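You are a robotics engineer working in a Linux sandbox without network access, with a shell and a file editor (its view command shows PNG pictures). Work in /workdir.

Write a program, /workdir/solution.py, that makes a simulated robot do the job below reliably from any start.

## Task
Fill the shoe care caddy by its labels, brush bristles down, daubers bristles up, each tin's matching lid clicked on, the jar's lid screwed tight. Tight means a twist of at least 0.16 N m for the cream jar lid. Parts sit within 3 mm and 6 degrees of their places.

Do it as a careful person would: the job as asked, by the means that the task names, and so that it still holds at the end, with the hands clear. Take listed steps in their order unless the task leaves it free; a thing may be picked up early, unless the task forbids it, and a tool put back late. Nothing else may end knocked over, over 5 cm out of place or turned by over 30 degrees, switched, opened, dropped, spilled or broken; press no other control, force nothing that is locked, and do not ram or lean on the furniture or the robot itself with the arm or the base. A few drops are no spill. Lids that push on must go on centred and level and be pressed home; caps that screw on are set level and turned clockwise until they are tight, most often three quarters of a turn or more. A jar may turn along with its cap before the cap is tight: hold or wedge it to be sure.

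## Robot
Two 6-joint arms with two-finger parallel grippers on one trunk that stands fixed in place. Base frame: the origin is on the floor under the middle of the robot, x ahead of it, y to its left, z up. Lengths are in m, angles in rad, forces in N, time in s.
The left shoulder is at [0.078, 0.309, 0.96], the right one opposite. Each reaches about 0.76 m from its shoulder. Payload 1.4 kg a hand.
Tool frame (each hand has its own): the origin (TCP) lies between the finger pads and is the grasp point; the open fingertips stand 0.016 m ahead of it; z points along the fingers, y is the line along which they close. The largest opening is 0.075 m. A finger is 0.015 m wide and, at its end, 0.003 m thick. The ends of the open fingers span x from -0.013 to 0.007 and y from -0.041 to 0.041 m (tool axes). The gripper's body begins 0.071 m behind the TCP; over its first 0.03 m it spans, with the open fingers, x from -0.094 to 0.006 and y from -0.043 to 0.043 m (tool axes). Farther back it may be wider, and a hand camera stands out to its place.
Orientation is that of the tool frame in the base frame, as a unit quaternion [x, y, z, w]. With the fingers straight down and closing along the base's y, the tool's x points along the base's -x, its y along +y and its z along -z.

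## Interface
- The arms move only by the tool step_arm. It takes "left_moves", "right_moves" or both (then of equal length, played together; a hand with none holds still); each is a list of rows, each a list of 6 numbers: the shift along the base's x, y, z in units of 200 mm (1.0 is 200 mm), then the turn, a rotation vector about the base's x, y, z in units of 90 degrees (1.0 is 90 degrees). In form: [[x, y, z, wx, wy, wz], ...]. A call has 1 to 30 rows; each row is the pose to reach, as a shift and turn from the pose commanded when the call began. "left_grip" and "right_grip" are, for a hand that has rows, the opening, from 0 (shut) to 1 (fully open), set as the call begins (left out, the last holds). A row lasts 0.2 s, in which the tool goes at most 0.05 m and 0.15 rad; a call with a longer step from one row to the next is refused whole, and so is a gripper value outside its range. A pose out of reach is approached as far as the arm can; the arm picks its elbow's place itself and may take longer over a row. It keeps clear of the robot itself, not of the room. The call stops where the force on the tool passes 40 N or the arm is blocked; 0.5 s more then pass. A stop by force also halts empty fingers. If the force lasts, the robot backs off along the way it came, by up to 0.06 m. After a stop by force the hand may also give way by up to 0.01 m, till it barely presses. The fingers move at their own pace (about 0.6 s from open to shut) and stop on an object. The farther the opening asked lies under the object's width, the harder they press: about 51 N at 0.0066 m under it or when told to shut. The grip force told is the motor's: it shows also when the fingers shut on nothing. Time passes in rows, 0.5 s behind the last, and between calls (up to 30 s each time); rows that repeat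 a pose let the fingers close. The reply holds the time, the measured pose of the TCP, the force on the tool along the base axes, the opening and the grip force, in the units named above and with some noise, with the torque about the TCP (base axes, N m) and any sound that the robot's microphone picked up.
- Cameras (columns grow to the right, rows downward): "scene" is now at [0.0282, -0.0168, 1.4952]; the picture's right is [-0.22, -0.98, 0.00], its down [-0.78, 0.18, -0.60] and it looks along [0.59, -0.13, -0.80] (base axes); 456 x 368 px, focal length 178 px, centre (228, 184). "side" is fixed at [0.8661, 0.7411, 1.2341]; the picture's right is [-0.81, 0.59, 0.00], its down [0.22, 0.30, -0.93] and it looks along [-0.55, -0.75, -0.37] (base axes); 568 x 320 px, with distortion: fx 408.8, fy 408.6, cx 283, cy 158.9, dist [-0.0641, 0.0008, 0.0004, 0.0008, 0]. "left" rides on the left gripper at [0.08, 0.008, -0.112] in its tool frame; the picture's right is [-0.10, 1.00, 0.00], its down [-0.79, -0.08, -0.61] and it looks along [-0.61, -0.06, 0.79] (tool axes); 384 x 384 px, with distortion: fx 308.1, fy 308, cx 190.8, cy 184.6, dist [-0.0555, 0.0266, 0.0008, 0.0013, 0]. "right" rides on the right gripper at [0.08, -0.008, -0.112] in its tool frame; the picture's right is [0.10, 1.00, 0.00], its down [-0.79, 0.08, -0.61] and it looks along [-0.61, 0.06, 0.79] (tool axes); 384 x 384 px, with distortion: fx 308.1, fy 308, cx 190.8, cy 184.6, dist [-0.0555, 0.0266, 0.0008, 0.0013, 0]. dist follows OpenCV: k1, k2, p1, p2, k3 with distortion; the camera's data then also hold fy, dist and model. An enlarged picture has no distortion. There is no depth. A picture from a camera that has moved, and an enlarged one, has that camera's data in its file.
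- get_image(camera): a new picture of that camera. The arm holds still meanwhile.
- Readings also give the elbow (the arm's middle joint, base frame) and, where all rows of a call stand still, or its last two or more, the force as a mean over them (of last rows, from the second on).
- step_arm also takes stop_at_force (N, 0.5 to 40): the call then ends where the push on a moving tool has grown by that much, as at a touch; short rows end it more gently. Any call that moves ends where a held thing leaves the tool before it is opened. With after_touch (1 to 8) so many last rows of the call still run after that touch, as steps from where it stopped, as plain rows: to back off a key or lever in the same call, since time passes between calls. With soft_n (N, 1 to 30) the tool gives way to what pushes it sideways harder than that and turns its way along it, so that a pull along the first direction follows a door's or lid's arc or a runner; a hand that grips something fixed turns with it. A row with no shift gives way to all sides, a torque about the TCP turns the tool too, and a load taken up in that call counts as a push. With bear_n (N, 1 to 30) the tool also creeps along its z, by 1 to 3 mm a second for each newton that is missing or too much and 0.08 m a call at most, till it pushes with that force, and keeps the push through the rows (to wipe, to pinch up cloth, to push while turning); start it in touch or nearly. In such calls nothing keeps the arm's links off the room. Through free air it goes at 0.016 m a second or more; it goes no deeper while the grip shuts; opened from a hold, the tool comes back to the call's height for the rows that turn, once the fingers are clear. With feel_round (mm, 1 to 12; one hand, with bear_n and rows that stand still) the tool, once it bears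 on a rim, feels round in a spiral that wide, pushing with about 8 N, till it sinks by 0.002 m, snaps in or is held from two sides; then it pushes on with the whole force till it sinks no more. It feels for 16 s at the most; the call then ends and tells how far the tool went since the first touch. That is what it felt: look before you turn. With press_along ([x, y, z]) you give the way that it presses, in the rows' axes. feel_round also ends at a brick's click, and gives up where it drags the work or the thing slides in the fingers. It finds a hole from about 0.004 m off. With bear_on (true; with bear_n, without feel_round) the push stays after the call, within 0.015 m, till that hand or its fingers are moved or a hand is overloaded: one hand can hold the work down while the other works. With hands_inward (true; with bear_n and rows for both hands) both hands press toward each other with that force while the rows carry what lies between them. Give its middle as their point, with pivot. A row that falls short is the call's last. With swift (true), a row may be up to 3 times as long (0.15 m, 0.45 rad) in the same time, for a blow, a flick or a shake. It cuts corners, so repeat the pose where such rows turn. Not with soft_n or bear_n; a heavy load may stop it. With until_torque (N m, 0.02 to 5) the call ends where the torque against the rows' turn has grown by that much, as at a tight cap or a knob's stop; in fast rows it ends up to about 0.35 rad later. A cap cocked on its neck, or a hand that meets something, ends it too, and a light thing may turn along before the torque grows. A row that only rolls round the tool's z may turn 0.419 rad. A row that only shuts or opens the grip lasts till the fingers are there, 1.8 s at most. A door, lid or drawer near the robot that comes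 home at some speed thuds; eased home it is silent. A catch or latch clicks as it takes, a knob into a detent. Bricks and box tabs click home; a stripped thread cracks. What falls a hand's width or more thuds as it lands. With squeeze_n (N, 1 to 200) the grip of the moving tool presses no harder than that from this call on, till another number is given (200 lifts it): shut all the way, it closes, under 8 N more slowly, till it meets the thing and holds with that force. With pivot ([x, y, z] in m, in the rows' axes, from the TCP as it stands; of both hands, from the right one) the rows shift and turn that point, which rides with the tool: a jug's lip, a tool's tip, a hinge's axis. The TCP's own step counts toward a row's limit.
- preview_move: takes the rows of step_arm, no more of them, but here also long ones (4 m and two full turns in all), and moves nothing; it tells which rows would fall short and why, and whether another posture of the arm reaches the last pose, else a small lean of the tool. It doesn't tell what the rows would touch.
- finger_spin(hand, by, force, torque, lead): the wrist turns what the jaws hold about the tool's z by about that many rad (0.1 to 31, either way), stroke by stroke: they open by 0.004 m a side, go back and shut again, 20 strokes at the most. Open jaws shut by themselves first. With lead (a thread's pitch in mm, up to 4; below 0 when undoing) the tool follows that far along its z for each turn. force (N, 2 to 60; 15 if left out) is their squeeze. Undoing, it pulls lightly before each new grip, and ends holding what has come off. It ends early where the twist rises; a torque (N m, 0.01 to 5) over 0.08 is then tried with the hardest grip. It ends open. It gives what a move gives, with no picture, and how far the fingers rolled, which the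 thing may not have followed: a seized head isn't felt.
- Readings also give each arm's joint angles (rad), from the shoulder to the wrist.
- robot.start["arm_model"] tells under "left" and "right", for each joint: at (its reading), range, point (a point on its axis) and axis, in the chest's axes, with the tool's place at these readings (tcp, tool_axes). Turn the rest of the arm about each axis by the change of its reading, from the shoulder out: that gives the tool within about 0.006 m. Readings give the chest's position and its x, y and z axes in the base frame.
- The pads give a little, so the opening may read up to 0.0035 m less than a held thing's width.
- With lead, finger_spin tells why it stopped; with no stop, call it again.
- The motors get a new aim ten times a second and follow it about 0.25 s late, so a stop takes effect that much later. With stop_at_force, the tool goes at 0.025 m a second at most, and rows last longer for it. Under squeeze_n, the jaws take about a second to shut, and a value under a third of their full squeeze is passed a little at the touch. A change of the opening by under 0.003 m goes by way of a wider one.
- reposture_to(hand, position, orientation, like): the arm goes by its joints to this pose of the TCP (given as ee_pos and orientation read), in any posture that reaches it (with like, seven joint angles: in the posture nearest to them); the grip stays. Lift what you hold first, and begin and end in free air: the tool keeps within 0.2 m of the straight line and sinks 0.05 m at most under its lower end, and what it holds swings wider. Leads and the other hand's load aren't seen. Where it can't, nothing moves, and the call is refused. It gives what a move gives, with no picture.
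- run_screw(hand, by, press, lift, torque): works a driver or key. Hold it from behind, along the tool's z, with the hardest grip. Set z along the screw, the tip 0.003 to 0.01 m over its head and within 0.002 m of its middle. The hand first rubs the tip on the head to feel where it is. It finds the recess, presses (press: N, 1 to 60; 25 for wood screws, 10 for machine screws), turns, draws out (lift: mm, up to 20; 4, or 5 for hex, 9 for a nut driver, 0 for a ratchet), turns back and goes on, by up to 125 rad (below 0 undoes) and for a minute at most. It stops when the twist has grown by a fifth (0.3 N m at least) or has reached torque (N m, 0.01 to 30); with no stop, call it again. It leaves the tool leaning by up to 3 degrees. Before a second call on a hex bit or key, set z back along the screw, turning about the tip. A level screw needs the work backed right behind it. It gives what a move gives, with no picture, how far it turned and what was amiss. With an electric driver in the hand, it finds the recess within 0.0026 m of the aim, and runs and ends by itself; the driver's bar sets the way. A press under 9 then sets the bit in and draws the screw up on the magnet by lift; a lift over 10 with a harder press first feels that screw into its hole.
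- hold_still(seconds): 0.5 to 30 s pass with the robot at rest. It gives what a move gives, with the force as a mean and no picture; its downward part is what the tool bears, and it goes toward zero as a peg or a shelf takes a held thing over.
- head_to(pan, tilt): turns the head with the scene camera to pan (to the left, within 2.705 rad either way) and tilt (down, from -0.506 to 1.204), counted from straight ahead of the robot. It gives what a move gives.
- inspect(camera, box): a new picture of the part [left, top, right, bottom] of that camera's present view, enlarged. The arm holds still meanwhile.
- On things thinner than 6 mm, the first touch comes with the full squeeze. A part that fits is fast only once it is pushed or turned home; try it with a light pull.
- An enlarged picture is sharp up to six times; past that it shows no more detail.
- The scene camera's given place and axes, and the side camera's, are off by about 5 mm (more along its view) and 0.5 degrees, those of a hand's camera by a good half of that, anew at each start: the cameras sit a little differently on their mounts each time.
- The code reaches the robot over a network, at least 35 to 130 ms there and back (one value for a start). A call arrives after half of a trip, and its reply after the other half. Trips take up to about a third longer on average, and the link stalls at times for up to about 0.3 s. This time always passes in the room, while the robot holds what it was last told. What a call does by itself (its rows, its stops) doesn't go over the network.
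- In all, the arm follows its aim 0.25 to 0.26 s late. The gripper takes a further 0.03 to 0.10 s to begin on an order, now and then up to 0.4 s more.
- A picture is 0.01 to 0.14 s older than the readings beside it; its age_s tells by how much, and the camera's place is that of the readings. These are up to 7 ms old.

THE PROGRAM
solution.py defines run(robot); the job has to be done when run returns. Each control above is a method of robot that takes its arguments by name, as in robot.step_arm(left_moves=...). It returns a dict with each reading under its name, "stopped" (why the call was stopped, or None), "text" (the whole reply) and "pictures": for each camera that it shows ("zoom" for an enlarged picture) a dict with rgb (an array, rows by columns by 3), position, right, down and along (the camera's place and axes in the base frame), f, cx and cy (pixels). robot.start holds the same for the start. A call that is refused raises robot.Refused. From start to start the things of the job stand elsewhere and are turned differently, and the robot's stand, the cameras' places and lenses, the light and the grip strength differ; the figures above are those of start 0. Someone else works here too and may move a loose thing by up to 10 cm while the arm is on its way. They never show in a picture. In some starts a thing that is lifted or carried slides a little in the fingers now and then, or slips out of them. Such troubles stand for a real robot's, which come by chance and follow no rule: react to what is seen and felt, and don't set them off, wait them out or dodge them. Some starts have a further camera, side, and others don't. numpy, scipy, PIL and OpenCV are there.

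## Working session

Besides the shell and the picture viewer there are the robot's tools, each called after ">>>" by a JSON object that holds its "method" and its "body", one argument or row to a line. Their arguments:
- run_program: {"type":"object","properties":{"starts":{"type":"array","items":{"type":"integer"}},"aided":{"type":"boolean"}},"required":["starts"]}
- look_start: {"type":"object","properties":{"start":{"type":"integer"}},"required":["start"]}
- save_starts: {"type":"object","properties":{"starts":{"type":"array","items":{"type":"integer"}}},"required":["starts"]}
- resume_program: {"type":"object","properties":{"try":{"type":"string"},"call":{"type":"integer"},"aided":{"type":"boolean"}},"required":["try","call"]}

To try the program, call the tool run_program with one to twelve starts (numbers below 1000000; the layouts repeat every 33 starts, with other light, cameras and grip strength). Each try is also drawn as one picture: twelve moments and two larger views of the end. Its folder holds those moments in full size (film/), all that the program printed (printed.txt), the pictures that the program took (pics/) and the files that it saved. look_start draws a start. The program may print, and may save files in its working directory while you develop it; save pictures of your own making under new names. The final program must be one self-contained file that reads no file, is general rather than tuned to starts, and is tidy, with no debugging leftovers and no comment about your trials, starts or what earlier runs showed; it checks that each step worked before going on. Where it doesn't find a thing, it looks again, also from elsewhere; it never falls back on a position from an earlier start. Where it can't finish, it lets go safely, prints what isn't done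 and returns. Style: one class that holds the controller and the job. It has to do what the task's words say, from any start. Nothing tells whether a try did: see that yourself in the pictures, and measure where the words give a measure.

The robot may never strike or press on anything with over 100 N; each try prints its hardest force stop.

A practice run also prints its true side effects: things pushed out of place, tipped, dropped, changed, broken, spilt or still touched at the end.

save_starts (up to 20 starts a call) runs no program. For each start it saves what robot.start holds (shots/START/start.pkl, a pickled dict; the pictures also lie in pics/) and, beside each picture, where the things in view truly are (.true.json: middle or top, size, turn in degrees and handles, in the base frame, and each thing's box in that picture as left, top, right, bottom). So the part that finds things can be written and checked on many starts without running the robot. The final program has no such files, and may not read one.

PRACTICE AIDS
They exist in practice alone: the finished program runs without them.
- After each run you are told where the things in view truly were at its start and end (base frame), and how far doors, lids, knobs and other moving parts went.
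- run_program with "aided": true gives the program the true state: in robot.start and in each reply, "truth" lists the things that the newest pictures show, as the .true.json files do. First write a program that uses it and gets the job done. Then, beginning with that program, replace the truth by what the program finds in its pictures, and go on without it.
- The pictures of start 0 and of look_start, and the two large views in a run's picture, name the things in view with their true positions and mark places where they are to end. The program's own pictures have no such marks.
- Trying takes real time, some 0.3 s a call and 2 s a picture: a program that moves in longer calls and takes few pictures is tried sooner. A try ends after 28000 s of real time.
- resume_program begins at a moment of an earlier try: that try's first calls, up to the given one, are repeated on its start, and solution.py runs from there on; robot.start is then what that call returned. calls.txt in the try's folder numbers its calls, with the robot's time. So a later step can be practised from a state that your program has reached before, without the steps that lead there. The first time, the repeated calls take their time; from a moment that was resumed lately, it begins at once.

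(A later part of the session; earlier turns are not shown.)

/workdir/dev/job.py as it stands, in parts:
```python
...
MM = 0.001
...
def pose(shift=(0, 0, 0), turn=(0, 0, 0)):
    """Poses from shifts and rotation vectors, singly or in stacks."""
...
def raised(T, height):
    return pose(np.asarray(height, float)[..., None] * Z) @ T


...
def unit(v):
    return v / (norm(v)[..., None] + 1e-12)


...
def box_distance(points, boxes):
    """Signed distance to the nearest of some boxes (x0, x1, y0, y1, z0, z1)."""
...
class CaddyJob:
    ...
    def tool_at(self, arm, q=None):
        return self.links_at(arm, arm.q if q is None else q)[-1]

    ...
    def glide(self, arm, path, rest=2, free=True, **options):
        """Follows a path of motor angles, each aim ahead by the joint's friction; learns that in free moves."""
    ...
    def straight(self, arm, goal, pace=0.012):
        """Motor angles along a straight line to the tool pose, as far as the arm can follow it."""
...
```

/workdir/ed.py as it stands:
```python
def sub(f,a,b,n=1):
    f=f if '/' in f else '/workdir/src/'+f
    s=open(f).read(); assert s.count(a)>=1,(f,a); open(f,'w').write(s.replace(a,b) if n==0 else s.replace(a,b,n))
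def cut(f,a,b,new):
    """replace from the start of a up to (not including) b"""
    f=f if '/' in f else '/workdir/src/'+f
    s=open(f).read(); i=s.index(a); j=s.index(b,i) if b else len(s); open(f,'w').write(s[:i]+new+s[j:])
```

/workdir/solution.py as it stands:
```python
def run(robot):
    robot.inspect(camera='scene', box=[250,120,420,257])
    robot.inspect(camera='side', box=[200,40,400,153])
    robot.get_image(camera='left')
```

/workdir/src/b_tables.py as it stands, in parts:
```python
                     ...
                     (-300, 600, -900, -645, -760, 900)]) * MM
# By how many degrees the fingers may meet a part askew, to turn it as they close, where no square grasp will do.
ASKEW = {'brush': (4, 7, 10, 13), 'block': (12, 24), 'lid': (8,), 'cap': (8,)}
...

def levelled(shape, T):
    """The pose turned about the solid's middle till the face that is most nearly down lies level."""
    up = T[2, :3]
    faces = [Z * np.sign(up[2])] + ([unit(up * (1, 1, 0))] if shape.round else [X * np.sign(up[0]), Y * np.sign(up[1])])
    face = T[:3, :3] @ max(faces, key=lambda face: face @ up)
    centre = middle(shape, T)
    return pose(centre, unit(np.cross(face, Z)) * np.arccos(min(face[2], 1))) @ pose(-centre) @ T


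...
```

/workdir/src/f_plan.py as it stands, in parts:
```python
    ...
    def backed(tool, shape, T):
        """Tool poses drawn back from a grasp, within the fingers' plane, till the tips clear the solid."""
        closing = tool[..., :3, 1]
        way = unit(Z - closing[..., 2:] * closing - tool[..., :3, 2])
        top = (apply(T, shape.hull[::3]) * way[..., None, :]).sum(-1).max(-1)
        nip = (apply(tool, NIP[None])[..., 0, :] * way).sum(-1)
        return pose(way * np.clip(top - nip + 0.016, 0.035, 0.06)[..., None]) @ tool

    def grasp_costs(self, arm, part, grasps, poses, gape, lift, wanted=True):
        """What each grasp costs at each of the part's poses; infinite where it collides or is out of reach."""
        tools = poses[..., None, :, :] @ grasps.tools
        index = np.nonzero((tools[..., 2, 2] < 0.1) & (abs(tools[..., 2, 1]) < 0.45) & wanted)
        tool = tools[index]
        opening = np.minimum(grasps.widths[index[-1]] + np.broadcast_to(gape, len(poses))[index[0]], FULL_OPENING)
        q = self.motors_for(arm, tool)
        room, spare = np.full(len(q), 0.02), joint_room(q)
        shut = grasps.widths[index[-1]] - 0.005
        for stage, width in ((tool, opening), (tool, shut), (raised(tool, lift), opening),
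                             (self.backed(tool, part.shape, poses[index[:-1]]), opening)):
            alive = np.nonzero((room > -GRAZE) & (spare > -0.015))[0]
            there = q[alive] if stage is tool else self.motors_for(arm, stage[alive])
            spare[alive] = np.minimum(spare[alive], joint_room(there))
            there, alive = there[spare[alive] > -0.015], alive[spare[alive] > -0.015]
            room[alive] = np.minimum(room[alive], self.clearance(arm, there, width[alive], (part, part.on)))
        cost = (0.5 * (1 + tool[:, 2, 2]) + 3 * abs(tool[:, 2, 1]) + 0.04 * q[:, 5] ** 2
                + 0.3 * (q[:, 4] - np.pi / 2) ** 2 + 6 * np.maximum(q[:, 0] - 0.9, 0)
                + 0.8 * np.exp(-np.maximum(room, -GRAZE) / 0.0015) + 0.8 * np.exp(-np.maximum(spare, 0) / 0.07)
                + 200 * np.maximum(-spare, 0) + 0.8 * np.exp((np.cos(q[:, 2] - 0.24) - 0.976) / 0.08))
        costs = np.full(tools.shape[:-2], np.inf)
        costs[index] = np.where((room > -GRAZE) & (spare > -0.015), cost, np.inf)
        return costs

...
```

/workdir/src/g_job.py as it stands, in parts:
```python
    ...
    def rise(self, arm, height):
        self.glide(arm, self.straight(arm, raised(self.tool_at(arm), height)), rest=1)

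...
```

```bash
cd /workdir && cat src/e_arm.py; cat wrap.py dev/debug.py
```

```text
    # ------------------------------------------------------------ the arms

    def new_arm(self, name, side):
        start = self.robot.start
        stand = pose((0.06, 0.3 * side, 0.96))
        lens = start['pictures'][name]
        right, along = np.array([-0.0975 * side, 0.9952, 0]), np.array([-0.609, -0.0597 * side, 0.791])
        q = np.delete(start[f'{name}_joint angles'], 2)
        return Record(name=name, side=side, stand=stand, q=q, aim=stand @ links(side, q)[-1],
                      lead=np.tile(FRICTION_LEAD, (2, 1)), kick=np.tile(KICK_THRESHOLD, (2, 1)), sag=SAG.copy(),
                      slack=np.zeros(6),
                      error=ERROR_MEAN.copy(), covariance=np.diag(ERROR_SPREAD ** 2), seen_at=q,
                      lens=lens, mount=frame((0.08, 0.0078 * side, -0.1116), right, np.cross(along, right), along),
                      gain=np.ones(3), opening=start[f'{name}_grip_width'], force=np.zeros(3), moment=np.zeros(3),
                      held=None, hold=None, taken=None, drag=np.inf)

    def call(self, control, **arguments):
        """Uses one of the robot's controls and takes in the readings that come back."""
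        self.reply = reply = getattr(self.robot, control)(**arguments)
        self.sounds += str(reply.get('heard') or '')
        for arm in self.arms:
            if f'{arm.name}_ee_pos' in reply:
                q = self.read_motors(arm, reply)
                arm.slack = self.slack_at(arm, q)
                arm.q, arm.opening = q, reply[f'{arm.name}_grip_width']
                arm.force, arm.moment = (np.array(reply[f'{arm.name}_{key}']) for key in ('wrist_force', 'moment'))
        return reply

    @staticmethod
    def read_motors(arm, reply):
        """Motor angles, refined beyond their rounding by the finer reading of the tool's pose."""
        q = np.delete(reply[f'{arm.name}_joint angles'], 2)
        read = pose(reply[f'{arm.name}_ee_pos'], Rotation.from_quat(reply[f'{arm.name}_orientation']).as_rotvec())
        rounding = np.repeat([0.1 * MM, 0.11 * DEG], 3)
        miss = gap(arm.stand @ links(arm.side, q)[-1], read) / rounding
        J = jacobian(arm.side, q, np.eye(4)).T / rounding
        return q + np.linalg.solve(J @ J.T + np.eye(6) / (0.1 * DEG) ** 2, J @ miss)

    @staticmethod
    def slack_at(arm, q):
        """On which side of its play each gear will lie once the motor has gone to q."""
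        return np.clip(arm.slack - (q - arm.q) / PLAY, -1, 1)

    def links_at(self, arm, q, error=None):
        """Where the arm's links truly are at motor angles q."""
        e = arm.error if error is None else error
        angles = q + e[..., :6] + e[..., 6:12] * (q - JOINT_MIDDLE) + e[..., 12:18] * self.slack_at(arm, q)
        stand = self.base @ arm.stand @ pose(e[..., 18:21], e[..., 21:24])
        chain = [stand @ link for link in links(arm.side, angles)]
        chain[-1] = moved(chain[-1], e[..., 24:] * self.nearness(arm, q)[..., None])
        return chain

    @staticmethod
    def nearness(arm, q):
        return np.exp(-norm(q - arm.seen_at) / 0.4)

    def tool_at(self, arm, q=None):
        return self.links_at(arm, arm.q if q is None else q)[-1]

    def motors_for(self, arm, tool):
        """Motor angles that truly bring the tool to these poses; NaN where out of reach."""
        e = arm.error
        stand = inv(self.base @ arm.stand @ pose(e[18:21], e[21:24]))
        rest = np.zeros(6)
        for _ in range(2):
            angles = joints(arm.side, stand @ moved(tool, -rest))
            q = (angles - e[:6] + e[6:12] * JOINT_MIDDLE) / (1 + e[6:12])
            way = q - (arm.q + e[12:18] * arm.slack)
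            q = np.where(abs(way) < 0.02 * DEG, arm.q, q + e[12:18] * np.sign(way))
            rest = e[24:] * np.nan_to_num(self.nearness(arm, q))[..., None]
        return q

    def reaches(self, arm, tool):
        return joint_room(self.motors_for(arm, tool)) > -0.03

    def run_rows(self, arm, aims, **options):
        """Leads the motors through a list of aims, in rows that the robot accepts; tells whether all were run."""
        aims = np.array(aims)
        if not np.isfinite(aims).all():
            return False
        aims = np.clip(aims - arm.sag, JOINT_LOW - 0.035, JOINT_HIGH + 0.035)
        poses = np.array([arm.aim, *arm.stand @ links(arm.side, aims)[-1]])
        steps = gap(poses[:-1], poses[1:])
        cuts = np.maximum(norm(steps[:, :3]) / 0.046, norm(steps[:, 3:]) / 0.14).astype(int) + 1
        poses = np.array([moved(poses[k], steps[k] * (i + 1) / n) for k, n in enumerate(cuts) for i in range(n)])
        for first in range(0, len(poses), 30):
            chunk = poses[first:first + 30]
            rows = gap(arm.aim, chunk) / np.repeat([0.2, np.pi / 2], 3)
            arm.aim = chunk[-1]
            if not self.step(arm, rows.tolist(), **options):
                return False
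        return True

    def step(self, arm, rows, **options):
        """Plays rows on one arm; tells whether they ran to their end."""
        reply = self.call('step_arm', **{f'{arm.name}_moves': rows}, **options)
        if reply['stopped'] or any('out of reach' in key for key in reply):
            self.reset_aim(arm)
            return False
        return True

    def reset_aim(self, arm):
        """Commands the pose at which the arm stands, after a call that has left its aim elsewhere."""
        for away in (0.0, 0.005, 0.015, 0.03):
            arm.aim = pose((away, 0, away)) @ arm.stand @ links(arm.side, arm.q)[-1]
            try:
                self.call('reposture_to', hand=arm.name, position=arm.aim[:3, 3].tolist(),
                          orientation=Rotation.from_matrix(arm.aim[:3, :3]).as_quat().tolist(),
                          like=np.insert(arm.q, 2, 0).tolist())
                return
            except self.robot.Refused:
                arm.aim = arm.stand @ links(arm.side, arm.q)[-1]

    def glide(self, arm, path, rest=2, free=True, **options):
        """Follows a path of motor angles, each aim ahead by the joint's friction; learns that in free moves."""
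        path, start = np.array(path), arm.q
        steps = np.diff(np.vstack([start, path]), axis=0)
        heading = np.sign(steps) * (abs(steps).sum(0) > 0.03 * DEG)
        aims = path + heading * np.where(heading > 0, arm.lead[1], arm.lead[0]) * burden(path)
        done = self.run_rows(arm, [*aims, *[aims[-1]] * rest, path[-1]], **options)
        if done and free and rest:
            for j in np.nonzero(abs(steps[-3:].sum(0)) > 0.4 * DEG)[0]:
                way = int(heading[-1, j] > 0)
                short = heading[-1, j] * (path[-1, j] - arm.q[j]) / burden(arm.q)[j]
                arm.lead[way, j] = np.clip(arm.lead[way, j] + 0.3 * short, 0.3 * FRICTION_LEAD[j], 2 * FRICTION_LEAD[j])
        return done

    def kick(self, arm, step):
        """Moves the motors by small steps, with a kick too brief for them to stick and slip."""
        start, way, each = arm.q, (step > 0).astype(int), np.arange(6)
        size = arm.kick[way, each] * burden(start) + abs(step) / KICK_SHARE / (1 + abs(step) / (3 * DEG))
        if not self.run_rows(arm, [start + np.sign(step) * size, start + step]):
            return False
        gone = arm.q - start
        short = np.clip((abs(step) - np.sign(step) * gone) / KICK_SHARE, -0.7 * DEG, 0.7 * DEG)
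        short += 0.1 * DEG * (abs(gone) < 0.04 * DEG) * (step != 0)
        arm.kick[way, each] = np.clip(arm.kick[way, each] + 0.3 * short / burden(start), 0.5 * KICK_THRESHOLD,
                                      1.6 * KICK_THRESHOLD)
        slipped = gone * (step == 0) * (abs(gone) > 0.12 * DEG)
        arm.sag = np.clip(arm.sag + 0.8 * slipped - 0.12 * np.sign(step) * short, -FRICTION_LEAD, 1.5 * FRICTION_LEAD)
        return True

    def straight(self, arm, goal, pace=0.012):
        """Motor angles along a straight line to the tool pose, as far as the arm can follow it."""
        start = self.tool_at(arm)
        step = gap(start, goal)
        count = int(max(norm(step[:3]) / pace, norm(step[3:]) / (5 * pace))) + 1
        path = self.motors_for(arm, moved(start, step * np.arange(1, count + 1)[:, None] / count))
        reached = joint_room(path) > -0.03
        path, reached = path[reached.argmax():], reached[reached.argmax():]
        return path[np.logical_and.accumulate(reached)] if reached[0] else arm.q[None]

    def settle(self, arm, goal, tolerance, hold=pose(NIP), along=Z, tries=10):
        """Brings a frame on the tool to a nearby pose in free air; tells the miss in units of the tolerance.

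        The tolerance (mm, degrees) is sideways of the direction along, in height, in tilt and in yaw.
        """
        side, height, tilt, yaw = tolerance
        weights = np.eye(6)
        weights[:2, 2] = -along[:2] / along[2]
        weights /= np.array([side * MM, side * MM, height * MM, tilt * DEG, tilt * DEG, yaw * DEG])[:, None]
        axes = np.kron(np.eye(2), self.base[:3, :3])
        free, learnt, misses = True, (arm.kick.copy(), arm.sag.copy()), []
        if not self.reaches(arm, goal @ inv(hold)):
            tries = min(tries, 2)
        for attempt in range(tries + 1):
            miss = weights @ gap(self.tool_at(arm) @ hold, goal)
            worst = max(norm(miss[:2]), abs(miss[2]), norm(miss[3:5]) / 1.3, abs(miss[5]))
            misses.append(worst)
            if worst < 1 or attempt == tries or not free or attempt > 2 and min(misses[-3:]) > max(4, 0.8 * misses[-4]):
                if worst > 2:
                    arm.kick, arm.sag = learnt
                return worst
            J = weights @ axes @ jacobian(arm.side, arm.q, hold)
            levers, chosen = norm(J.T), J * JOINT_CHOICES[:, None]
            steps = np.linalg.solve(chosen.swapaxes(1, 2) @ chosen + np.diag((0.1 * levers) ** 2 + 1e-3),
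                                    (miss @ chosen)[..., None])[..., 0]
            scatter = (KICK_SCATTER * JOINT_CHOICES + 0.1 * abs(steps)) * levers
            step = steps[np.argmin(norm(miss - steps @ J.T) ** 2 + (0.3 + 0.1 * attempt) * norm(scatter) ** 2)]
            if max(norm(miss[3:5]) / 1.3, abs(miss[5])) > 1:
                step = np.linalg.lstsq(J, miss, rcond=1e-3)[0]
            if abs(step).max() > 1.3 * DEG:
                free = self.glide(arm, self.straight(arm, goal @ inv(hold)))
            else:
                free = self.kick(arm, step + (step != 0) * arm.error[12:18] * (np.sign(step) + arm.slack))

    def bear(self, arm, poses, force):
        """Leads the held part through poses at which it is in touch, while it presses down with a force."""
        path = self.motors_for(arm, poses @ inv(arm.hold))
        push = np.array([-force * jacobian(arm.side, q, arm.hold)[2] for q in path]) / STIFFNESS
        heading = np.sign(np.diff(np.vstack([arm.q, path]), axis=0)) * (abs(path[-1] - arm.q) > 0.3 * DEG)
        aims = path + push + heading * arm.lead.mean(0) * burden(path)
        return self.run_rows(arm, [*aims, aims[-1], aims[-1]])

    def grip(self, arm, opening, rows=3):
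        self.step(arm, [[0] * 6] * rows, **{f'{arm.name}_grip': float(np.clip(opening / FULL_OPENING, 0, 1))})

    # ------------------------------------------------------------ the hand cameras

    def gripper_mask(self, arm, view):
        """Marks the pixels that the fingers (1) and the gripper's body (2) cover."""
        seen_from_tool = Record(**{**vars(view), 'camera': arm.mount})
        finger = np.array(FINGER_OUTLINE + [(-66, 0, -70), (7, 0, -70), (7, 25, -70)]) * MM + arm.opening / 2 * Y
        body = np.array([(8, y, z) for y in (-80, 80) for z in (-54, -100)]) * MM
        mask = np.zeros(view.image.shape[:2], np.uint8)
        for value, corners in ((1, finger), (1, finger * (1, -1, 1)), (2, body)):
            pixels = np.clip(self.project(seen_from_tool, corners), -4000, 4000).round().astype(np.int32)
            cv2.fillConvexPoly(mask, cv2.convexHull(pixels), value)
        return cv2.dilate(mask, np.ones((5, 5))).astype(np.float32)

    def hand_view(self, arm, around=None):
        """A picture through the hand camera, whole or enlarged round some points."""
        plain = self.view_of(arm.lens, self.tool_at(arm) @ arm.mount)
        pixels = np.array([(0, 0), plain.image.shape[1::-1]]) if around is None else self.project(plain, around)
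        picture = self.zoom(arm.name, arm.lens, pixels, most=3.0)
        view = self.view_of(picture, self.tool_at(arm) @ arm.mount)
        view.hand = Record(mask=self.gripper_mask(arm, view), tool=self.tool_at(arm), opening=arm.opening)
        self.balance(view, arm.gain)
        arm.gain = view.gain
        return view

    def fit_mount(self, arm, views):
        """Finds the hand camera's true place on the gripper from the outlines of the fingers."""
        sides = []
        for side in (-1, 1):
            corners = (np.array(FINGER_OUTLINE) + arm.opening / MM / 2 * Y) * (1, side, 1)
            sides += [contour(corners[:3], ('black', 'any'), False, 2.5, side * X),
                      contour(corners[2:], ('black', 'any'), False, 2.5, -Y)]
            sides[-1].outward = np.cross(sides[-1].tangents, Y)
            sides[-2].outward = np.tile(side * Y, (len(sides[-2].points), 1))
        edges = joined(sides)
        views = [Record(**{**vars(view), 'camera': arm.mount}) for view in views]
        fit = self.align(views, lambda _, motion: carried(motion, edges), arm.mount,
                         np.diag([2 * MM, 2 * MM, 4 * MM] + [0.3 * DEG] * 3))
        if fit.support > 0.2:
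            arm.mount = inv(fit.motion) @ arm.mount
        return fit

    def calibrate(self, arm, view):
        """Learns the arm's errors from where its camera sees the caddy and the board."""
        fade = np.r_[np.ones(24), [self.nearness(arm, arm.q)] * 6]
        arm.error, arm.seen_at = arm.error * fade, arm.q
        arm.covariance = arm.covariance * np.outer(fade, fade) + np.diag((1 - fade ** 2) * ERROR_SPREAD ** 2)

        def linearised(error):
            tools = self.links_at(arm, arm.q, error + np.vstack([np.zeros(30), 1e-5 * np.eye(30)]))[-1]
            J = gap(tools[0], tools[1:]).T / 1e-5
            noise = np.diag(np.repeat([0.15 * MM, 0.05 * DEG], 3) ** 2)
            return tools[0], J, J @ arm.covariance @ J.T + noise

        tool, J, covariance = linearised(arm.error)
        view.camera, view.hand.tool = tool @ arm.mount, tool
        axes, spread = pose(tool[:3, 3]), np.linalg.cholesky(covariance)
        if np.trace(covariance[:3, :3]) < (7 * MM) ** 2 or self.visible(view, LABELS.points).sum() < 70:
            fit = self.fit_landmarks(view, axes, spread)
        else:
            tries = axes @ pose(*np.split(self.random.normal(size=(30000, 6)) @ spread.T, 2, 1)) @ inv(axes)
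            near = np.diag([3 * MM, 3 * MM, 8 * MM] + [1.5 * DEG] * 3)
            fit = max((self.fit_landmarks(view, axes, near, guess)
                       for guess in tries[np.argsort(-self.label_contrast(view, tries))[:6]]),
                      key=lambda fit: fit.support * fit.count)
        if fit.support < 0.4 or fit.count < 12:
            return fit
        seen, error = inv(fit.motion) @ tool, arm.error
        for _ in range(3):
            tool, J, covariance = linearised(error)
            gain = arm.covariance @ J.T @ np.linalg.inv(covariance)
            error = arm.error + gain @ (gap(tool, seen) + J @ (error - arm.error))
        arm.error = error
        arm.covariance = arm.covariance - gain @ (covariance - fit.covariance) @ gain.T
        view.camera, view.hand.tool = seen @ arm.mount, seen
        return fit

import sys; sys.path.insert(0,'/workdir/dev')
from debug import *
def run(robot):
    Debug(robot).go()
"""Development wrapper: logs to files, keeps pictures with overlays, checkpoints for resume_program."""
from dbg import *
import os, traceback
def f6(g): return '[%s | %s]'%(' '.join('%.1f'%(v/MM) for v in g[:3]),' '.join('%.1f'%(v/DEG) for v in g[3:]))
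def where(T): return '(%s t%.1f)'%(' '.join('%.1f'%(v/MM) for v in T[:3,3]),slope(T)/DEG)
class Debug(CaddyJob):
    def __init__(self,robot):
        super().__init__(robot); self.n=0; self.nv=0; self.fresh(robot)
    def fresh(self,robot):
        self.robot=robot; self.t0=time.time(); self.start_no=int(os.getcwd().split('start')[-1].split('_')[0]) if 'start' in os.getcwd() else getattr(self,'start_no',0)
        os.makedirs('views',exist_ok=True)
    def log(self,*a):
        with open('log.txt','a') as f: print('%4d %6.1f'%(self.n,self.reply.get('clock',0) or 0),*a,file=f)
    def save(self,name=None):
        d={k:v for k,v in vars(self).items() if k!='robot'}; d['reply']={k:v for k,v in self.reply.items() if k!='pictures'}
        pickle.dump(d,open('state%d.pkl'%self.n,'wb')); self.log('CHECKPOINT',self.n,name or '')
    @classmethod
    def load(cls,robot,run,n):
        J=cls.__new__(cls); vars(J).update(pickle.load(open(glob.glob(f'/workdir/runs/{run}/state{n}.pkl')[0],'rb'))); J.fresh(robot)
        new=all_parts(); J.searches=getattr(J,'searches',0)
        for p in J.parts:
            if not hasattr(p,'placed'): p.placed=p.done
        for a in J.arms:
            if not hasattr(a,'sag'): a.sag=SAG.copy()
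            if not hasattr(a,'kick'): a.kick=np.tile(KICK_THRESHOLD,(2,1)); a.lead=np.tile(FRICTION_LEAD,(2,1))
        for p,q in zip(J.parts,new):
            for k,v in vars(q).items():
                if k in ('shape','grasps','seat','depth') or not hasattr(p,k): setattr(p,k,v)
        return J
    def call(self,control,**kw):
        last=self.reply
        r=super().call(control,**kw); self.n+=1
        if 'clock' not in r: r['clock']=last.get('clock')
        odd=[k for k in r if not k.startswith(('left_','right_','chest','head')) and k not in ('clock','stopped','text','pictures','truth','taken') and 'joints allow' not in k and 'of its own' not in k and 'so far' not in k]
        if getattr(self,'verbose',0): self.log('TEXT',control,[k+':'+str(r[k])[:150] for k in r if 'joints allow' in k or 'of its own' in k],[a.q/DEG for a in self.arms][self.verbose-1])
        if r.get('stopped') or odd: self.log('  CALL',control,{k:v for k,v in kw.items() if 'moves' not in k},'STOP',r.get('stopped'),{k:r[k] for k in odd})
        if r.get('truth'): self.truth={**getattr(self,'truth',{}),**{t['name']:t for t in (r['truth']['things'] if isinstance(r['truth'],dict) else r['truth'])}}
        return r
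    def true_middle(self,p):
        t=getattr(self,'truth',{}).get(NAMES[p.name])
        return None if t is None else (np.array(t['centre'])-caddy_xy(self.start_no),t['tilt'],t['yaw'])
    def truth_gap(self,p):
        t=self.true_middle(p)
        return '' if t is None or p.pose is None else 'true %s t%s y%s est-true %s'%((t[0]/MM).round(),t[1],t[2],((middle(p.shape,p.pose)-t[0])/MM).round(1))
    def keep(self,view,tag=''):
        self.nv+=1; v=Record(**{**vars(view),'image':np.clip(view.image,0,255).round().astype(np.uint8)})
        pickle.dump(dict(view=v,tag=tag,n=self.n,poses={p.name:p.pose for p in self.parts},truth=getattr(self,'truth',None),held=[a.held and a.held.name for a in self.arms]),open('views/%03d.pkl'%self.nv,'wb'))
        return self.nv
    def calibrate(self,arm,view):
        before=self.tool_at(arm); fit=super().calibrate(arm,view)
        self.log(' cal',arm.name,'v%d'%self.keep(view),'sup %.2f n %d'%(fit.support,fit.count),'jump',f6(gap(before,self.tool_at(arm))),'sd',f6(np.sqrt(np.diag(fit.covariance))))
        return fit
    def settle(self,arm,goal,*a,**k):
        n=self.n; ok=super().settle(arm,goal,*a,**k)
        hold=a[1] if len(a)>1 else pose(NIP)
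        if self.n>n or k.get('tries')==0: self.log(' settle %.1f'%ok,'in',self.n-n,'miss',f6(gap(goal,self.tool_at(arm)@hold)))
        return ok
    def follow(self,arm,goal,*a,**k):
        ok=super().follow(arm,goal,*a,**k)
        self.log(' follow',arm.name,ok,'dq',((arm.q-goal)/DEG).round(1)); return ok
    def located(self,view,part,T,sigma,others=()):
        fit=super().located(view,part,T,sigma,others)
        if view.hand: self.log(' located',part.name,'merit %.2f sup %.2f n %d'%(fit.merit,fit.support,fit.count),f6(gap(T,fit.pose)),where(fit.pose))
        return fit
    def look_at_hold(self,arm,*a,**k):
        h=arm.hold; fit=super().look_at_hold(arm,*a,**k)
        self.log(' hold',arm.held.name,'sup %.2f n %d'%(fit.support,fit.count),'change',f6(gap(h,arm.hold)),where(arm.held.pose),self.truth_gap(arm.held)); return fit
    def grip(self,arm,opening,*a,**k):
        super().grip(arm,opening,*a,**k); self.log(' grip %.1f -> %.1f'%(opening/MM,arm.opening/MM),self.reply[arm.name+'_grip_force'])
    def plan(self,part):
        t=time.time(); m=super().plan(part); self.log('PLAN',part.name,descr(self,part,m),'%.1fs'%(time.time()-t)); return m
    def lower(self,arm,goal,*a,**k):
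        h=super().lower(arm,goal,*a,**k); self.log(' lower stopped %.1f above'%(h/MM),where(self.tool_at(arm)@arm.hold),'F',arm.force,arm.moment); return h
    def photos(self,arm,p,tag):
        c=middle(p.shape,p.pose); stand=(self.base@arm.stand)[:3,3]; head=np.arctan2(c[1]-stand[1],c[0]-stand[0])
        for roll,pitch,d in ((0,-37,.14),(0,0,.12),(80,10,.12),(-80,10,.12),(0,25,.12),(-70,-15,.13)):
            R=spin(Z,head+roll*DEG)@spin(Y,pitch*DEG)@FINGERS_DOWN
            cam=R@arm.mount; sight=unit(cam[:3,2]-.22*cam[:3,1])
            for dd in (d+.06,d+.09,d+.12):
                tool=pose(c-sight*dd-cam[:3,3])@R; q=self.motors_for(arm,tool)
                if joint_room(q)>.03 and self.clearance(arm,q[None],FULL_OPENING)[0]>.012: break
            else: continue
            if not self.travel(arm,q,FULL_OPENING): continue
            self.call('hold_still',seconds=1.0)
            v=self.look(arm); z=self.hand_view(arm,apply(pose(c),np.array([[a,b,e] for a in(-1,1) for b in(-1,1) for e in(-1,1)])*max(p.shape.half.max(),p.shape.height/2)*.9))
            z.camera=v.camera; self.log('photo',tag,self.keep(z,'photo '+tag))
    def kick(self,arm,step):
        q=arm.q; ok=super().kick(arm,step)
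        with open('kicks.txt','a') as f: print(self.n,arm.name[0],' '.join('J%d %.2f/%.2f'%(j+1,step[j]/DEG,(arm.q-q)[j]/DEG) for j in range(6) if step[j] or abs(arm.q-q)[j]>.08*DEG),'sag',arm.sag[1:4]/DEG,file=f)
        return ok
    def enter(self,arm,mouth):
        ok=super().enter(arm,mouth); self.log(' enter',ok,f6(gap(mouth,self.tool_at(arm)@arm.hold)),'F',arm.force); return ok
    def overview(self):
        v=super().overview(); self.lastover=self.keep(v,'overview'); return v
    def find_parts(self,view,wanted):
        t=time.time(); old={p.name:p.pose for p in wanted}; found=[]; sg=self.sightings
        def rec(*a): r=sg(*a); found.extend(r); return r
        self.sightings=rec; super().find_parts(view,wanted); del self.sightings
        for p in wanted:
            m=[f.merit for f in found if f.pose is p.pose]; tm=self.true_middle(p)
            e=None if p.pose is None or tm is None else (middle(p.shape,p.pose)-tm[0])/MM
            bad=p.pose is None or (e is not None and (norm(e)>3.5 or abs(slope(p.pose)/DEG-tm[1])>6))
            self.log(' FOUND!' if bad else ' found','v%d'%self.nv,p.name,'none (%.2f)'%max([f.merit for f in found if f.part is p]+[0]) if p.pose is None else 'm %.2f %s'%(m[0],where(p.pose)),self.truth_gap(p))
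    def perform(self,move):
        p=move.part; self.save('MOVE %s %s'%(p.name,descr(self,p,move))); f=p.failures; n=self.n
        super().perform(move)
        self.log('RESULT',p.name,descr(self,p,move),'DONE' if p.done else 'FAILED' if p.failures>f else 'lost' if p.pose is None else 'moved','calls',self.n-n,'' if p.pose is None else where(p.pose),self.truth_gap(p))
    def pick(self,move):
        ok=super().pick(move); self.log(' pick',ok); return ok
    def holding(self,arm):
        p=arm.held; ok=super().holding(arm)
        if p and not ok: self.log(' DROPPED',p.name,where(self.tool_at(arm)))
        return ok
    def press(self,arm,seat,force,turns=(0,)):
        ok=super().press(arm,seat,force,turns)
        self.log(' press ask %.0f a%.0f'%(force,turns[-1]/DEG),'F',arm.force,'Mz',arm.moment[2],f6(gap(seat@spin(Z,-turns[-1]),self.tool_at(arm)@arm.hold))); return ok
    def screw_on(self,arm,seat):
        def rel():
            self.call('inspect',camera='scene',box=[0,0,456,368]); T=getattr(self,'truth',None)
            return T and T['shoe cream jar']['yaw']-T['cream jar lid']['yaw']
        a=rel(); ok=super().screw_on(arm,seat); b=rel()
        self.log('SCREW',ok,'drag',arm.drag,'rel',a is not None and (b-a-200)%360+200); return ok
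    def free_hands(self):
        self.log('CRASH recover',getattr(self,'trace','')); super().free_hands()
    def stow_all(self):
        try: super().stow_all()
        except Exception: self.trace=traceback.format_exc(); raise
    def go(self):
        try: self.work()
        except Exception: self.log('CRASH',traceback.format_exc()); print('CRASH')
        self.log('END real %.0f s'%(time.time()-self.t0),'cpu %.0f'%time.process_time(),'undone',[p.name for p in self.parts if not p.done])
```

```bash
cd /workdir && cat dev/t7.py dev/t8.py dev/dbg.py rs.sh lg.sh
```

```text
from dbg import *
import multiprocessing as mp
S=[int(a) for a in sys.argv[1:]] or range(33)
def one(s):
    J=job(s); J.base=pose(-caddy_xy(s)); seed_truth(J,s); t0=time.time(); line=''
    for a in J.arms: a.q=PARKED
    todo=list(J.parts)
    for rnd in range(2):
      for p in list(todo):
        if p.on is not None and not p.on.done: continue
        L=[]
        for k in range(4):
            m=J.plan(p); L.append(descr(J,p,m))
            if m is None: break
            p.pose=J.seat_of(p) if m.home else resting(p.shape,m.goal) if p.kind!='dauber' else m.goal
            if m.home: p.done=True; todo.remove(p); break
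        if len(L)>(2 if p.kind=='cap' else 1) or m is None or m.cost>2: line+=f" {p.name}:"+'>'.join(L)+';'
    return ' '.join(map(str,(s,'%.0fs'%(time.time()-t0),line,'LEFT' if todo else '',[p.name for p in todo] or '')))
with mp.Pool(2) as P:
    for l in P.imap(one,S): print(l,flush=True)
from dbg import *
s=int(sys.argv[1]); J=job(s); J.base=pose(-caddy_xy(s)); seed_truth(J,s)
for a in J.arms: a.q=PARKED
p=[p for p in J.parts if p.name==sys.argv[2]][0]; home='home' in sys.argv
def worst(arm,q,op):
    _,el,wr,_,tool=J.links_at(arm,q); f=FINGER_BALLS[:,:3]+op/2*Y; out=[]
    for n,T,P,B in (('fin',tool,f,FINGER_BALLS),('fin',tool,f*(1,-1,1),FINGER_BALLS),('body',tool,BODY_BALLS[:,:3],BODY_BALLS),('wrist',wr,WRIST_BALLS[:,:3],WRIST_BALLS),('fore',el,FOREARM_BALLS[:,:3],FOREARM_BALLS)):
        c=apply(T,P)
        D=[('trunk',box_distance(apply(inv(J.base),c),TRUNK))]+[('G%d'%i,box_distance(c,[b])) for i,b in enumerate(GROUND)]+[('K%d'%i,box_distance(c,[b])) for i,b in enumerate(KEEP_OUT)]+[(o.name,shape_distance(o.shape,o.pose,c)) for o in J.parts if o is not p and o is not p.on]
        for m,d in D:
            k=(d-B[:,3]).argmin(); out.append(((d-B[:,3])[k]/MM,f'{n}({B[k,0]/MM:.0f},{B[k,2]/MM:.0f})-{m}'))
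    return min(out)
poses=(J.seat_of(p) if home else p.pose)@symmetries(p.shape); R=[]
for arm in J.arms:
  for P in poses:
    for g,G in enumerate(p.grasps.tools):
        t=P@G
        if t[2,2]>.1 or abs(t[2,1])>.45: continue
        Q=[J.motors_for(arm,x) for x in (t,J.backed(t,p.shape,P),raised(t,.015))]
        if min(joint_room(q) for q in Q)<=0: continue
        op=min(p.grasps.widths[g]+(.006 if home else .016),FULL_OPENING)
        r=J.clearance(arm,np.array(Q),op,(p,p.on)).min()
        R.append((r,arm,g,t,Q,op))
R.sort(key=lambda x:-x[0]); seen=set()
for r,arm,g,t,Q,op in R:
    key=(arm.name,round(np.degrees(np.arcsin(-t[2,0]))/5),round(np.degrees(np.arctan2(t[0,1],t[1,1]))/30))
    if key in seen: continue
    seen.add(key); print(arm.name[0],'g',g,'w%.0f pitch %.0f yaw %.0f'%(p.grasps.widths[g]/MM,np.degrees(np.arcsin(-t[2,0])),-np.degrees(np.arctan2(t[0,1],t[1,1]))),*['%.1f %s'%worst(arm,q,op) for q in Q])
    if len(seen)>=int(([a[1:] for a in sys.argv if a[0]=='-']+[4])[0]): break
import sys; sys.path.insert(0,'/workdir/dev')
from job import *
import pickle, glob, json, time
from PIL import Image
np.set_printoptions(precision=2,suppress=True,linewidth=170)
def blank():
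    J=CaddyJob.__new__(CaddyJob); J.random=np.random.default_rng(0); return J
def campose(p): return frame(p['position'],p['right'],p['down'],p['along'])
def dots(im,uv,sc,col=(0,255,255),r=1.0):
    for u in (uv+.5)*sc-.5:
        if abs(u).max()<5000: cv2.circle(im,(int(u[0]*16),int(u[1]*16)),int(16*r),col,-1,cv2.LINE_AA,4)
def draw(v,P,sc=2,col=(0,255,255)):
    im=cv2.resize(np.clip(v.image,0,255).astype(np.uint8),None,fx=sc,fy=sc,interpolation=cv2.INTER_CUBIC)
    if len(P): dots(im,CaddyJob.project(v,P),sc,col)
    return im
def sheet(ims,cols,out='/workdir/v.png',sc=1):
    h=max(i.shape[0] for i in ims); w=max(i.shape[1] for i in ims); M=np.zeros((h*((len(ims)+cols-1)//cols),w*min(cols,len(ims)),3),np.uint8)
    for k,i in enumerate(ims): M[k//cols*h:k//cols*h+i.shape[0],k%cols*w:k%cols*w+i.shape[1]]=i
    if sc!=1: M=cv2.resize(M,None,fx=sc,fy=sc,interpolation=cv2.INTER_AREA)
    Image.fromarray(M).save(out)
def mount0(g):
    al=np.array([-.609,-.0597*g,.791]); ri=np.array([-.0975*g,.9952,0]); return frame([.0802,.008*g,-.1116],ri,np.cross(al,ri),al)
def things(s):
    T={}
    for f in glob.glob(f'/workdir/shots/{s%33}/pics/*.true.json'):
        for t in json.load(open(f))['things']: T[t['name']]=t
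    return T
NAMES={'black tin':'black wax tin','brown tin':'brown wax tin','red tin':'red wax tin','black lid':'black wax lid','brown lid':'brown wax lid','red lid':'red wax lid','cream jar':'shoe cream jar','jar lid':'cream jar lid','brush':'horsehair brush','suede block':'suede block','black dauber':'black dauber','white dauber':'white dauber'}
CAD={0:(535,-200),10:(385,-50),16:(485,-100),19:(385,-50),28:(385,-50)}
def caddy_xy(s):
    s%=33
    return np.array([*CAD[s],761])/1000 if s in CAD else np.array([*things(s)['shoe care caddy']['centre'][:2],.761])
def job(s=0):
    return CaddyJob(Record(start=pickle.load(open(f'/workdir/shots/{s%33}/start.pkl','rb'))))
def overlay(J,v,sc=1.5,parts=None):
    P=[np.zeros((0,3))]
    for p in parts or J.parts:
        if p.pose is not None:
            E=outline(p.shape,p.pose,v.camera[:3,3]); P.append(E.points[J.visible(v,E.points,[(p.shape,p.pose)])])
    return draw(v,np.vstack(P),sc)
def seed_truth(J,s,T=None,parts=None):
    T=T or things(s)
    for p in parts or J.parts:
        t=T[NAMES[p.name]]; c=np.array(t['centre'])-caddy_xy(s); sh=p.shape
        if t['tilt']>60:
            R=spin(X,-np.pi/2) if p.kind=='jar' else spin(Z,(t['yaw']+90)*DEG)@spin(Y,np.pi/2)@spin(Z,np.pi/2)
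            p.pose=pose(c)@R@pose(-sh.height/2*Z); continue
        P=pose(c,t['yaw']*DEG*Z)@pose(-sh.height/2*Z)
        if t['tilt']>3:
            over=np.maximum(BOARD[0:4:2]-c[:2],c[:2]-BOARD[1:4:2]); k=over.argmax(); way=np.sign(c[k])*(X,Y)[k]
            if over.min()>-.008: way=unit(np.sign(c)*[1,1,0])
            P=pose(c,np.cross(Z,way)*t['tilt']*DEG)@pose(-c)@P
        p.pose=P
def descr(J,p,m):
    if m is None: return 'NONE'
    g=m.grasp; pitch=np.degrees(np.arctan2(-g[2,0],-g[2,2]))
    return f"{m.arm.name[0]}{'H' if m.home else 'r'}{m.cost:.1f}@{pitch:.0f}"+(f"L{norm(gap(np.eye(4),m.lean)[3:])/DEG:.0f}" if norm(gap(np.eye(4),m.lean)[3:])>.01 else '')+(f"l{slope(m.goal)/DEG:.0f}" if m.home and slope(m.goal)>.01 else '')+('' if m.home else f"({m.goal[0,3]*1000:.0f},{m.goal[1,3]*1000:.0f},t{slope(m.goal)/DEG:.0f})")
#!/bin/bash
for n in "$@"; do for d in $(ls -d runs/${n}*); do echo "== $d"; grep -E -e 'RESULT.*(FAILED|lost)' -e 'FOUND!' -e DROPPED -e CRASH -e Error -e SCREW -e 'END real' -e 'STOP [^N]' -e 'heard' -e 'out of reach' $d/log.txt | grep -v "'snap'" | cut -c1-190; done; done
#!/bin/bash
# lg.sh RUN from to
awk -v a=${2:-0} -v b=${3:-99999} '$1>=a && $1<=b' runs/$1*/log.txt | grep -v -e 'STOP None {.hardest' -e follow -e CHECKP ${4:+-e "$4"} | sed -E 's/ sd \[.*//; s/^ *([0-9]+) +[0-9.]+ +/\1 /' | cut -c1-165
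```

```bash
cd /workdir && cp -r src bak/src_ctx10_start && python - <<'E'
from ed import *
sub('b_tables.py',"""# By how many degrees""","""UNDER_SHELF = np.array([122, 450, -110, 250, -20, 130]) * MM
# By how many degrees""")
sub('b_tables.py',"""def levelled(shape, T):""","""def way_up(T):
    \"\"\"Straight up, but slanting toward the robot where the rack's shelf hangs over.\"\"\"
    return Z - X * (box_distance(T[..., :3, 3], [UNDER_SHELF]) < 0)[..., None]


def levelled(shape, T):""")
sub('f_plan.py',"""        closing = tool[..., :3, 1]
        way = unit(Z - closing[..., 2:] * closing - tool[..., :3, 2])
""","""        closing, up = tool[..., :3, 1], way_up(tool)
        way = unit(up - (up * closing).sum(-1, keepdims=True) * closing - tool[..., :3, 2])
""")
sub('f_plan.py',"(raised(tool, lift), opening),","(pose(lift * way_up(tool)) @ tool, opening),")
sub('g_job.py',"""        self.glide(arm, self.straight(arm, raised(self.tool_at(arm), height)), rest=1)""","""        tool = self.tool_at(arm)
        self.glide(arm, self.straight(arm, pose(height * way_up(tool)) @ tool), rest=1)""")
E
python build.py; sed -i 's/raised(t,.015))\]/pose(.015*way_up(t))@t)]/' dev/t8.py; cd dev; time python t7.py 13 18 21 5 10 19 27 30; for s in 13 18 21; do echo L$s; python t8.py $s 'suede block' -5; done
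```

```text
1875 lines
13 32s  suede block:lr8.1@130(-115,72,t90)>rr2.9@-35(-100,-310,t0)>rH1.0@40;  
18 33s  suede block:rr7.1@130L24(-100,-293,t90)>rr2.4@50(-127,60,t0)>rH0.6@10;  
21 22s  suede block:rr18.5@130L24(-100,-293,t90)>rr3.0@55(-127,120,t0)>rH0.6@-15; brown lid:rr2.5@-50(-127,-240,t18)>rH0.1@0;  
5 18s   
10 19s  brown lid:rr2.4@-45(-127,-240,t10)>rH0.1@0;  
19 19s  suede block:rr5.8@55L24(20,-220,t0)>rH0.4@0;  
27 10s  brown lid:rr2.1@-45(-127,-240,t10)>rH0.1@5;  
30 21s  suede block:rr7.6@-55L24(-127,-180,t12)>rH0.4@0; brown lid:rr2.4@-45(-127,-240,t10)>rH0.1@0;  
L13
l g 586 w36 pitch 40 yaw -5 -0.1 fin(-89,-68)-K1 14.1 fin(-91,-57)-K1 5.4 fin(-91,-57)-K1
l g 585 w36 pitch 45 yaw -5 -11.0 body(80,-112)-G4 14.3 fin(4,-7)-G4 9.3 body(80,-112)-G3
l g 584 w36 pitch 50 yaw -5 -18.7 body(80,-112)-G3 5.1 body(80,-112)-G3 -3.7 body(80,-112)-G3
l g 587 w36 pitch 35 yaw -5 -6.4 body(-85,-82)-K1 3.3 fin(-91,-57)-K1 -4.5 fin(-91,-57)-K1
l g 798 w36 pitch 60 yaw -5 -21.7 body(80,-112)-G1 -20.8 body(80,-112)-G3 -27.7 body(80,-112)-G3
L18
r g 586 w36 pitch 40 yaw 23 -5.0 fin(-89,-68)-K1 0.8 fin(-91,-57)-K1 -5.6 fin(-91,-57)-K1
l g 584 w36 pitch 50 yaw 23 -24.7 body(80,-112)-G4 -1.3 body(80,-112)-G5 -5.5 body(80,-112)-G4
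r g 584 w36 pitch 50 yaw 23 -24.7 body(80,-112)-G4 -1.3 body(80,-112)-G5 -5.5 body(80,-112)-G4
r g 81 w36 pitch 45 yaw 23 -16.7 body(80,-112)-G4 0.0 body(80,-112)-G5 -4.9 body(80,-112)-G5
l g 889 w34 pitch 55 yaw -67 -8.1 body(80,-112)-G1 -10.2 fin(-91,-57)-K1 -4.4 body(80,-112)-G4
L21
r g 851 w36 pitch -25 yaw 148 -8.8 body(80,-112)-K1 14.9 fin(-15,2)-G4 3.0 fin(-21,-7)-G4
r g 800 w36 pitch 50 yaw -32 -21.5 body(80,-112)-G4 4.9 body(80,-112)-G4 -6.2 body(80,-112)-G4
l g 800 w36 pitch 50 yaw -32 -21.5 body(80,-112)-G4 4.9 body(80,-112)-G4 -6.2 body(80,-112)-G4
l g 801 w36 pitch 45 yaw -32 -8.2 body(80,-112)-G4 6.3 fin(-91,-57)-K1 1.3 fin(-91,-57)-K1
r g 801 w36 pitch 45 yaw -32 -8.2 body(80,-112)-G4 6.3 fin(-91,-57)-K1 1.3 fin(-91,-57)-K1
real	1m33.985s
user	2m50.399s
sys	0m1.381s
```

```bash
cd /workdir && cp wrap.py solution.py
```

```text
(no output)
```

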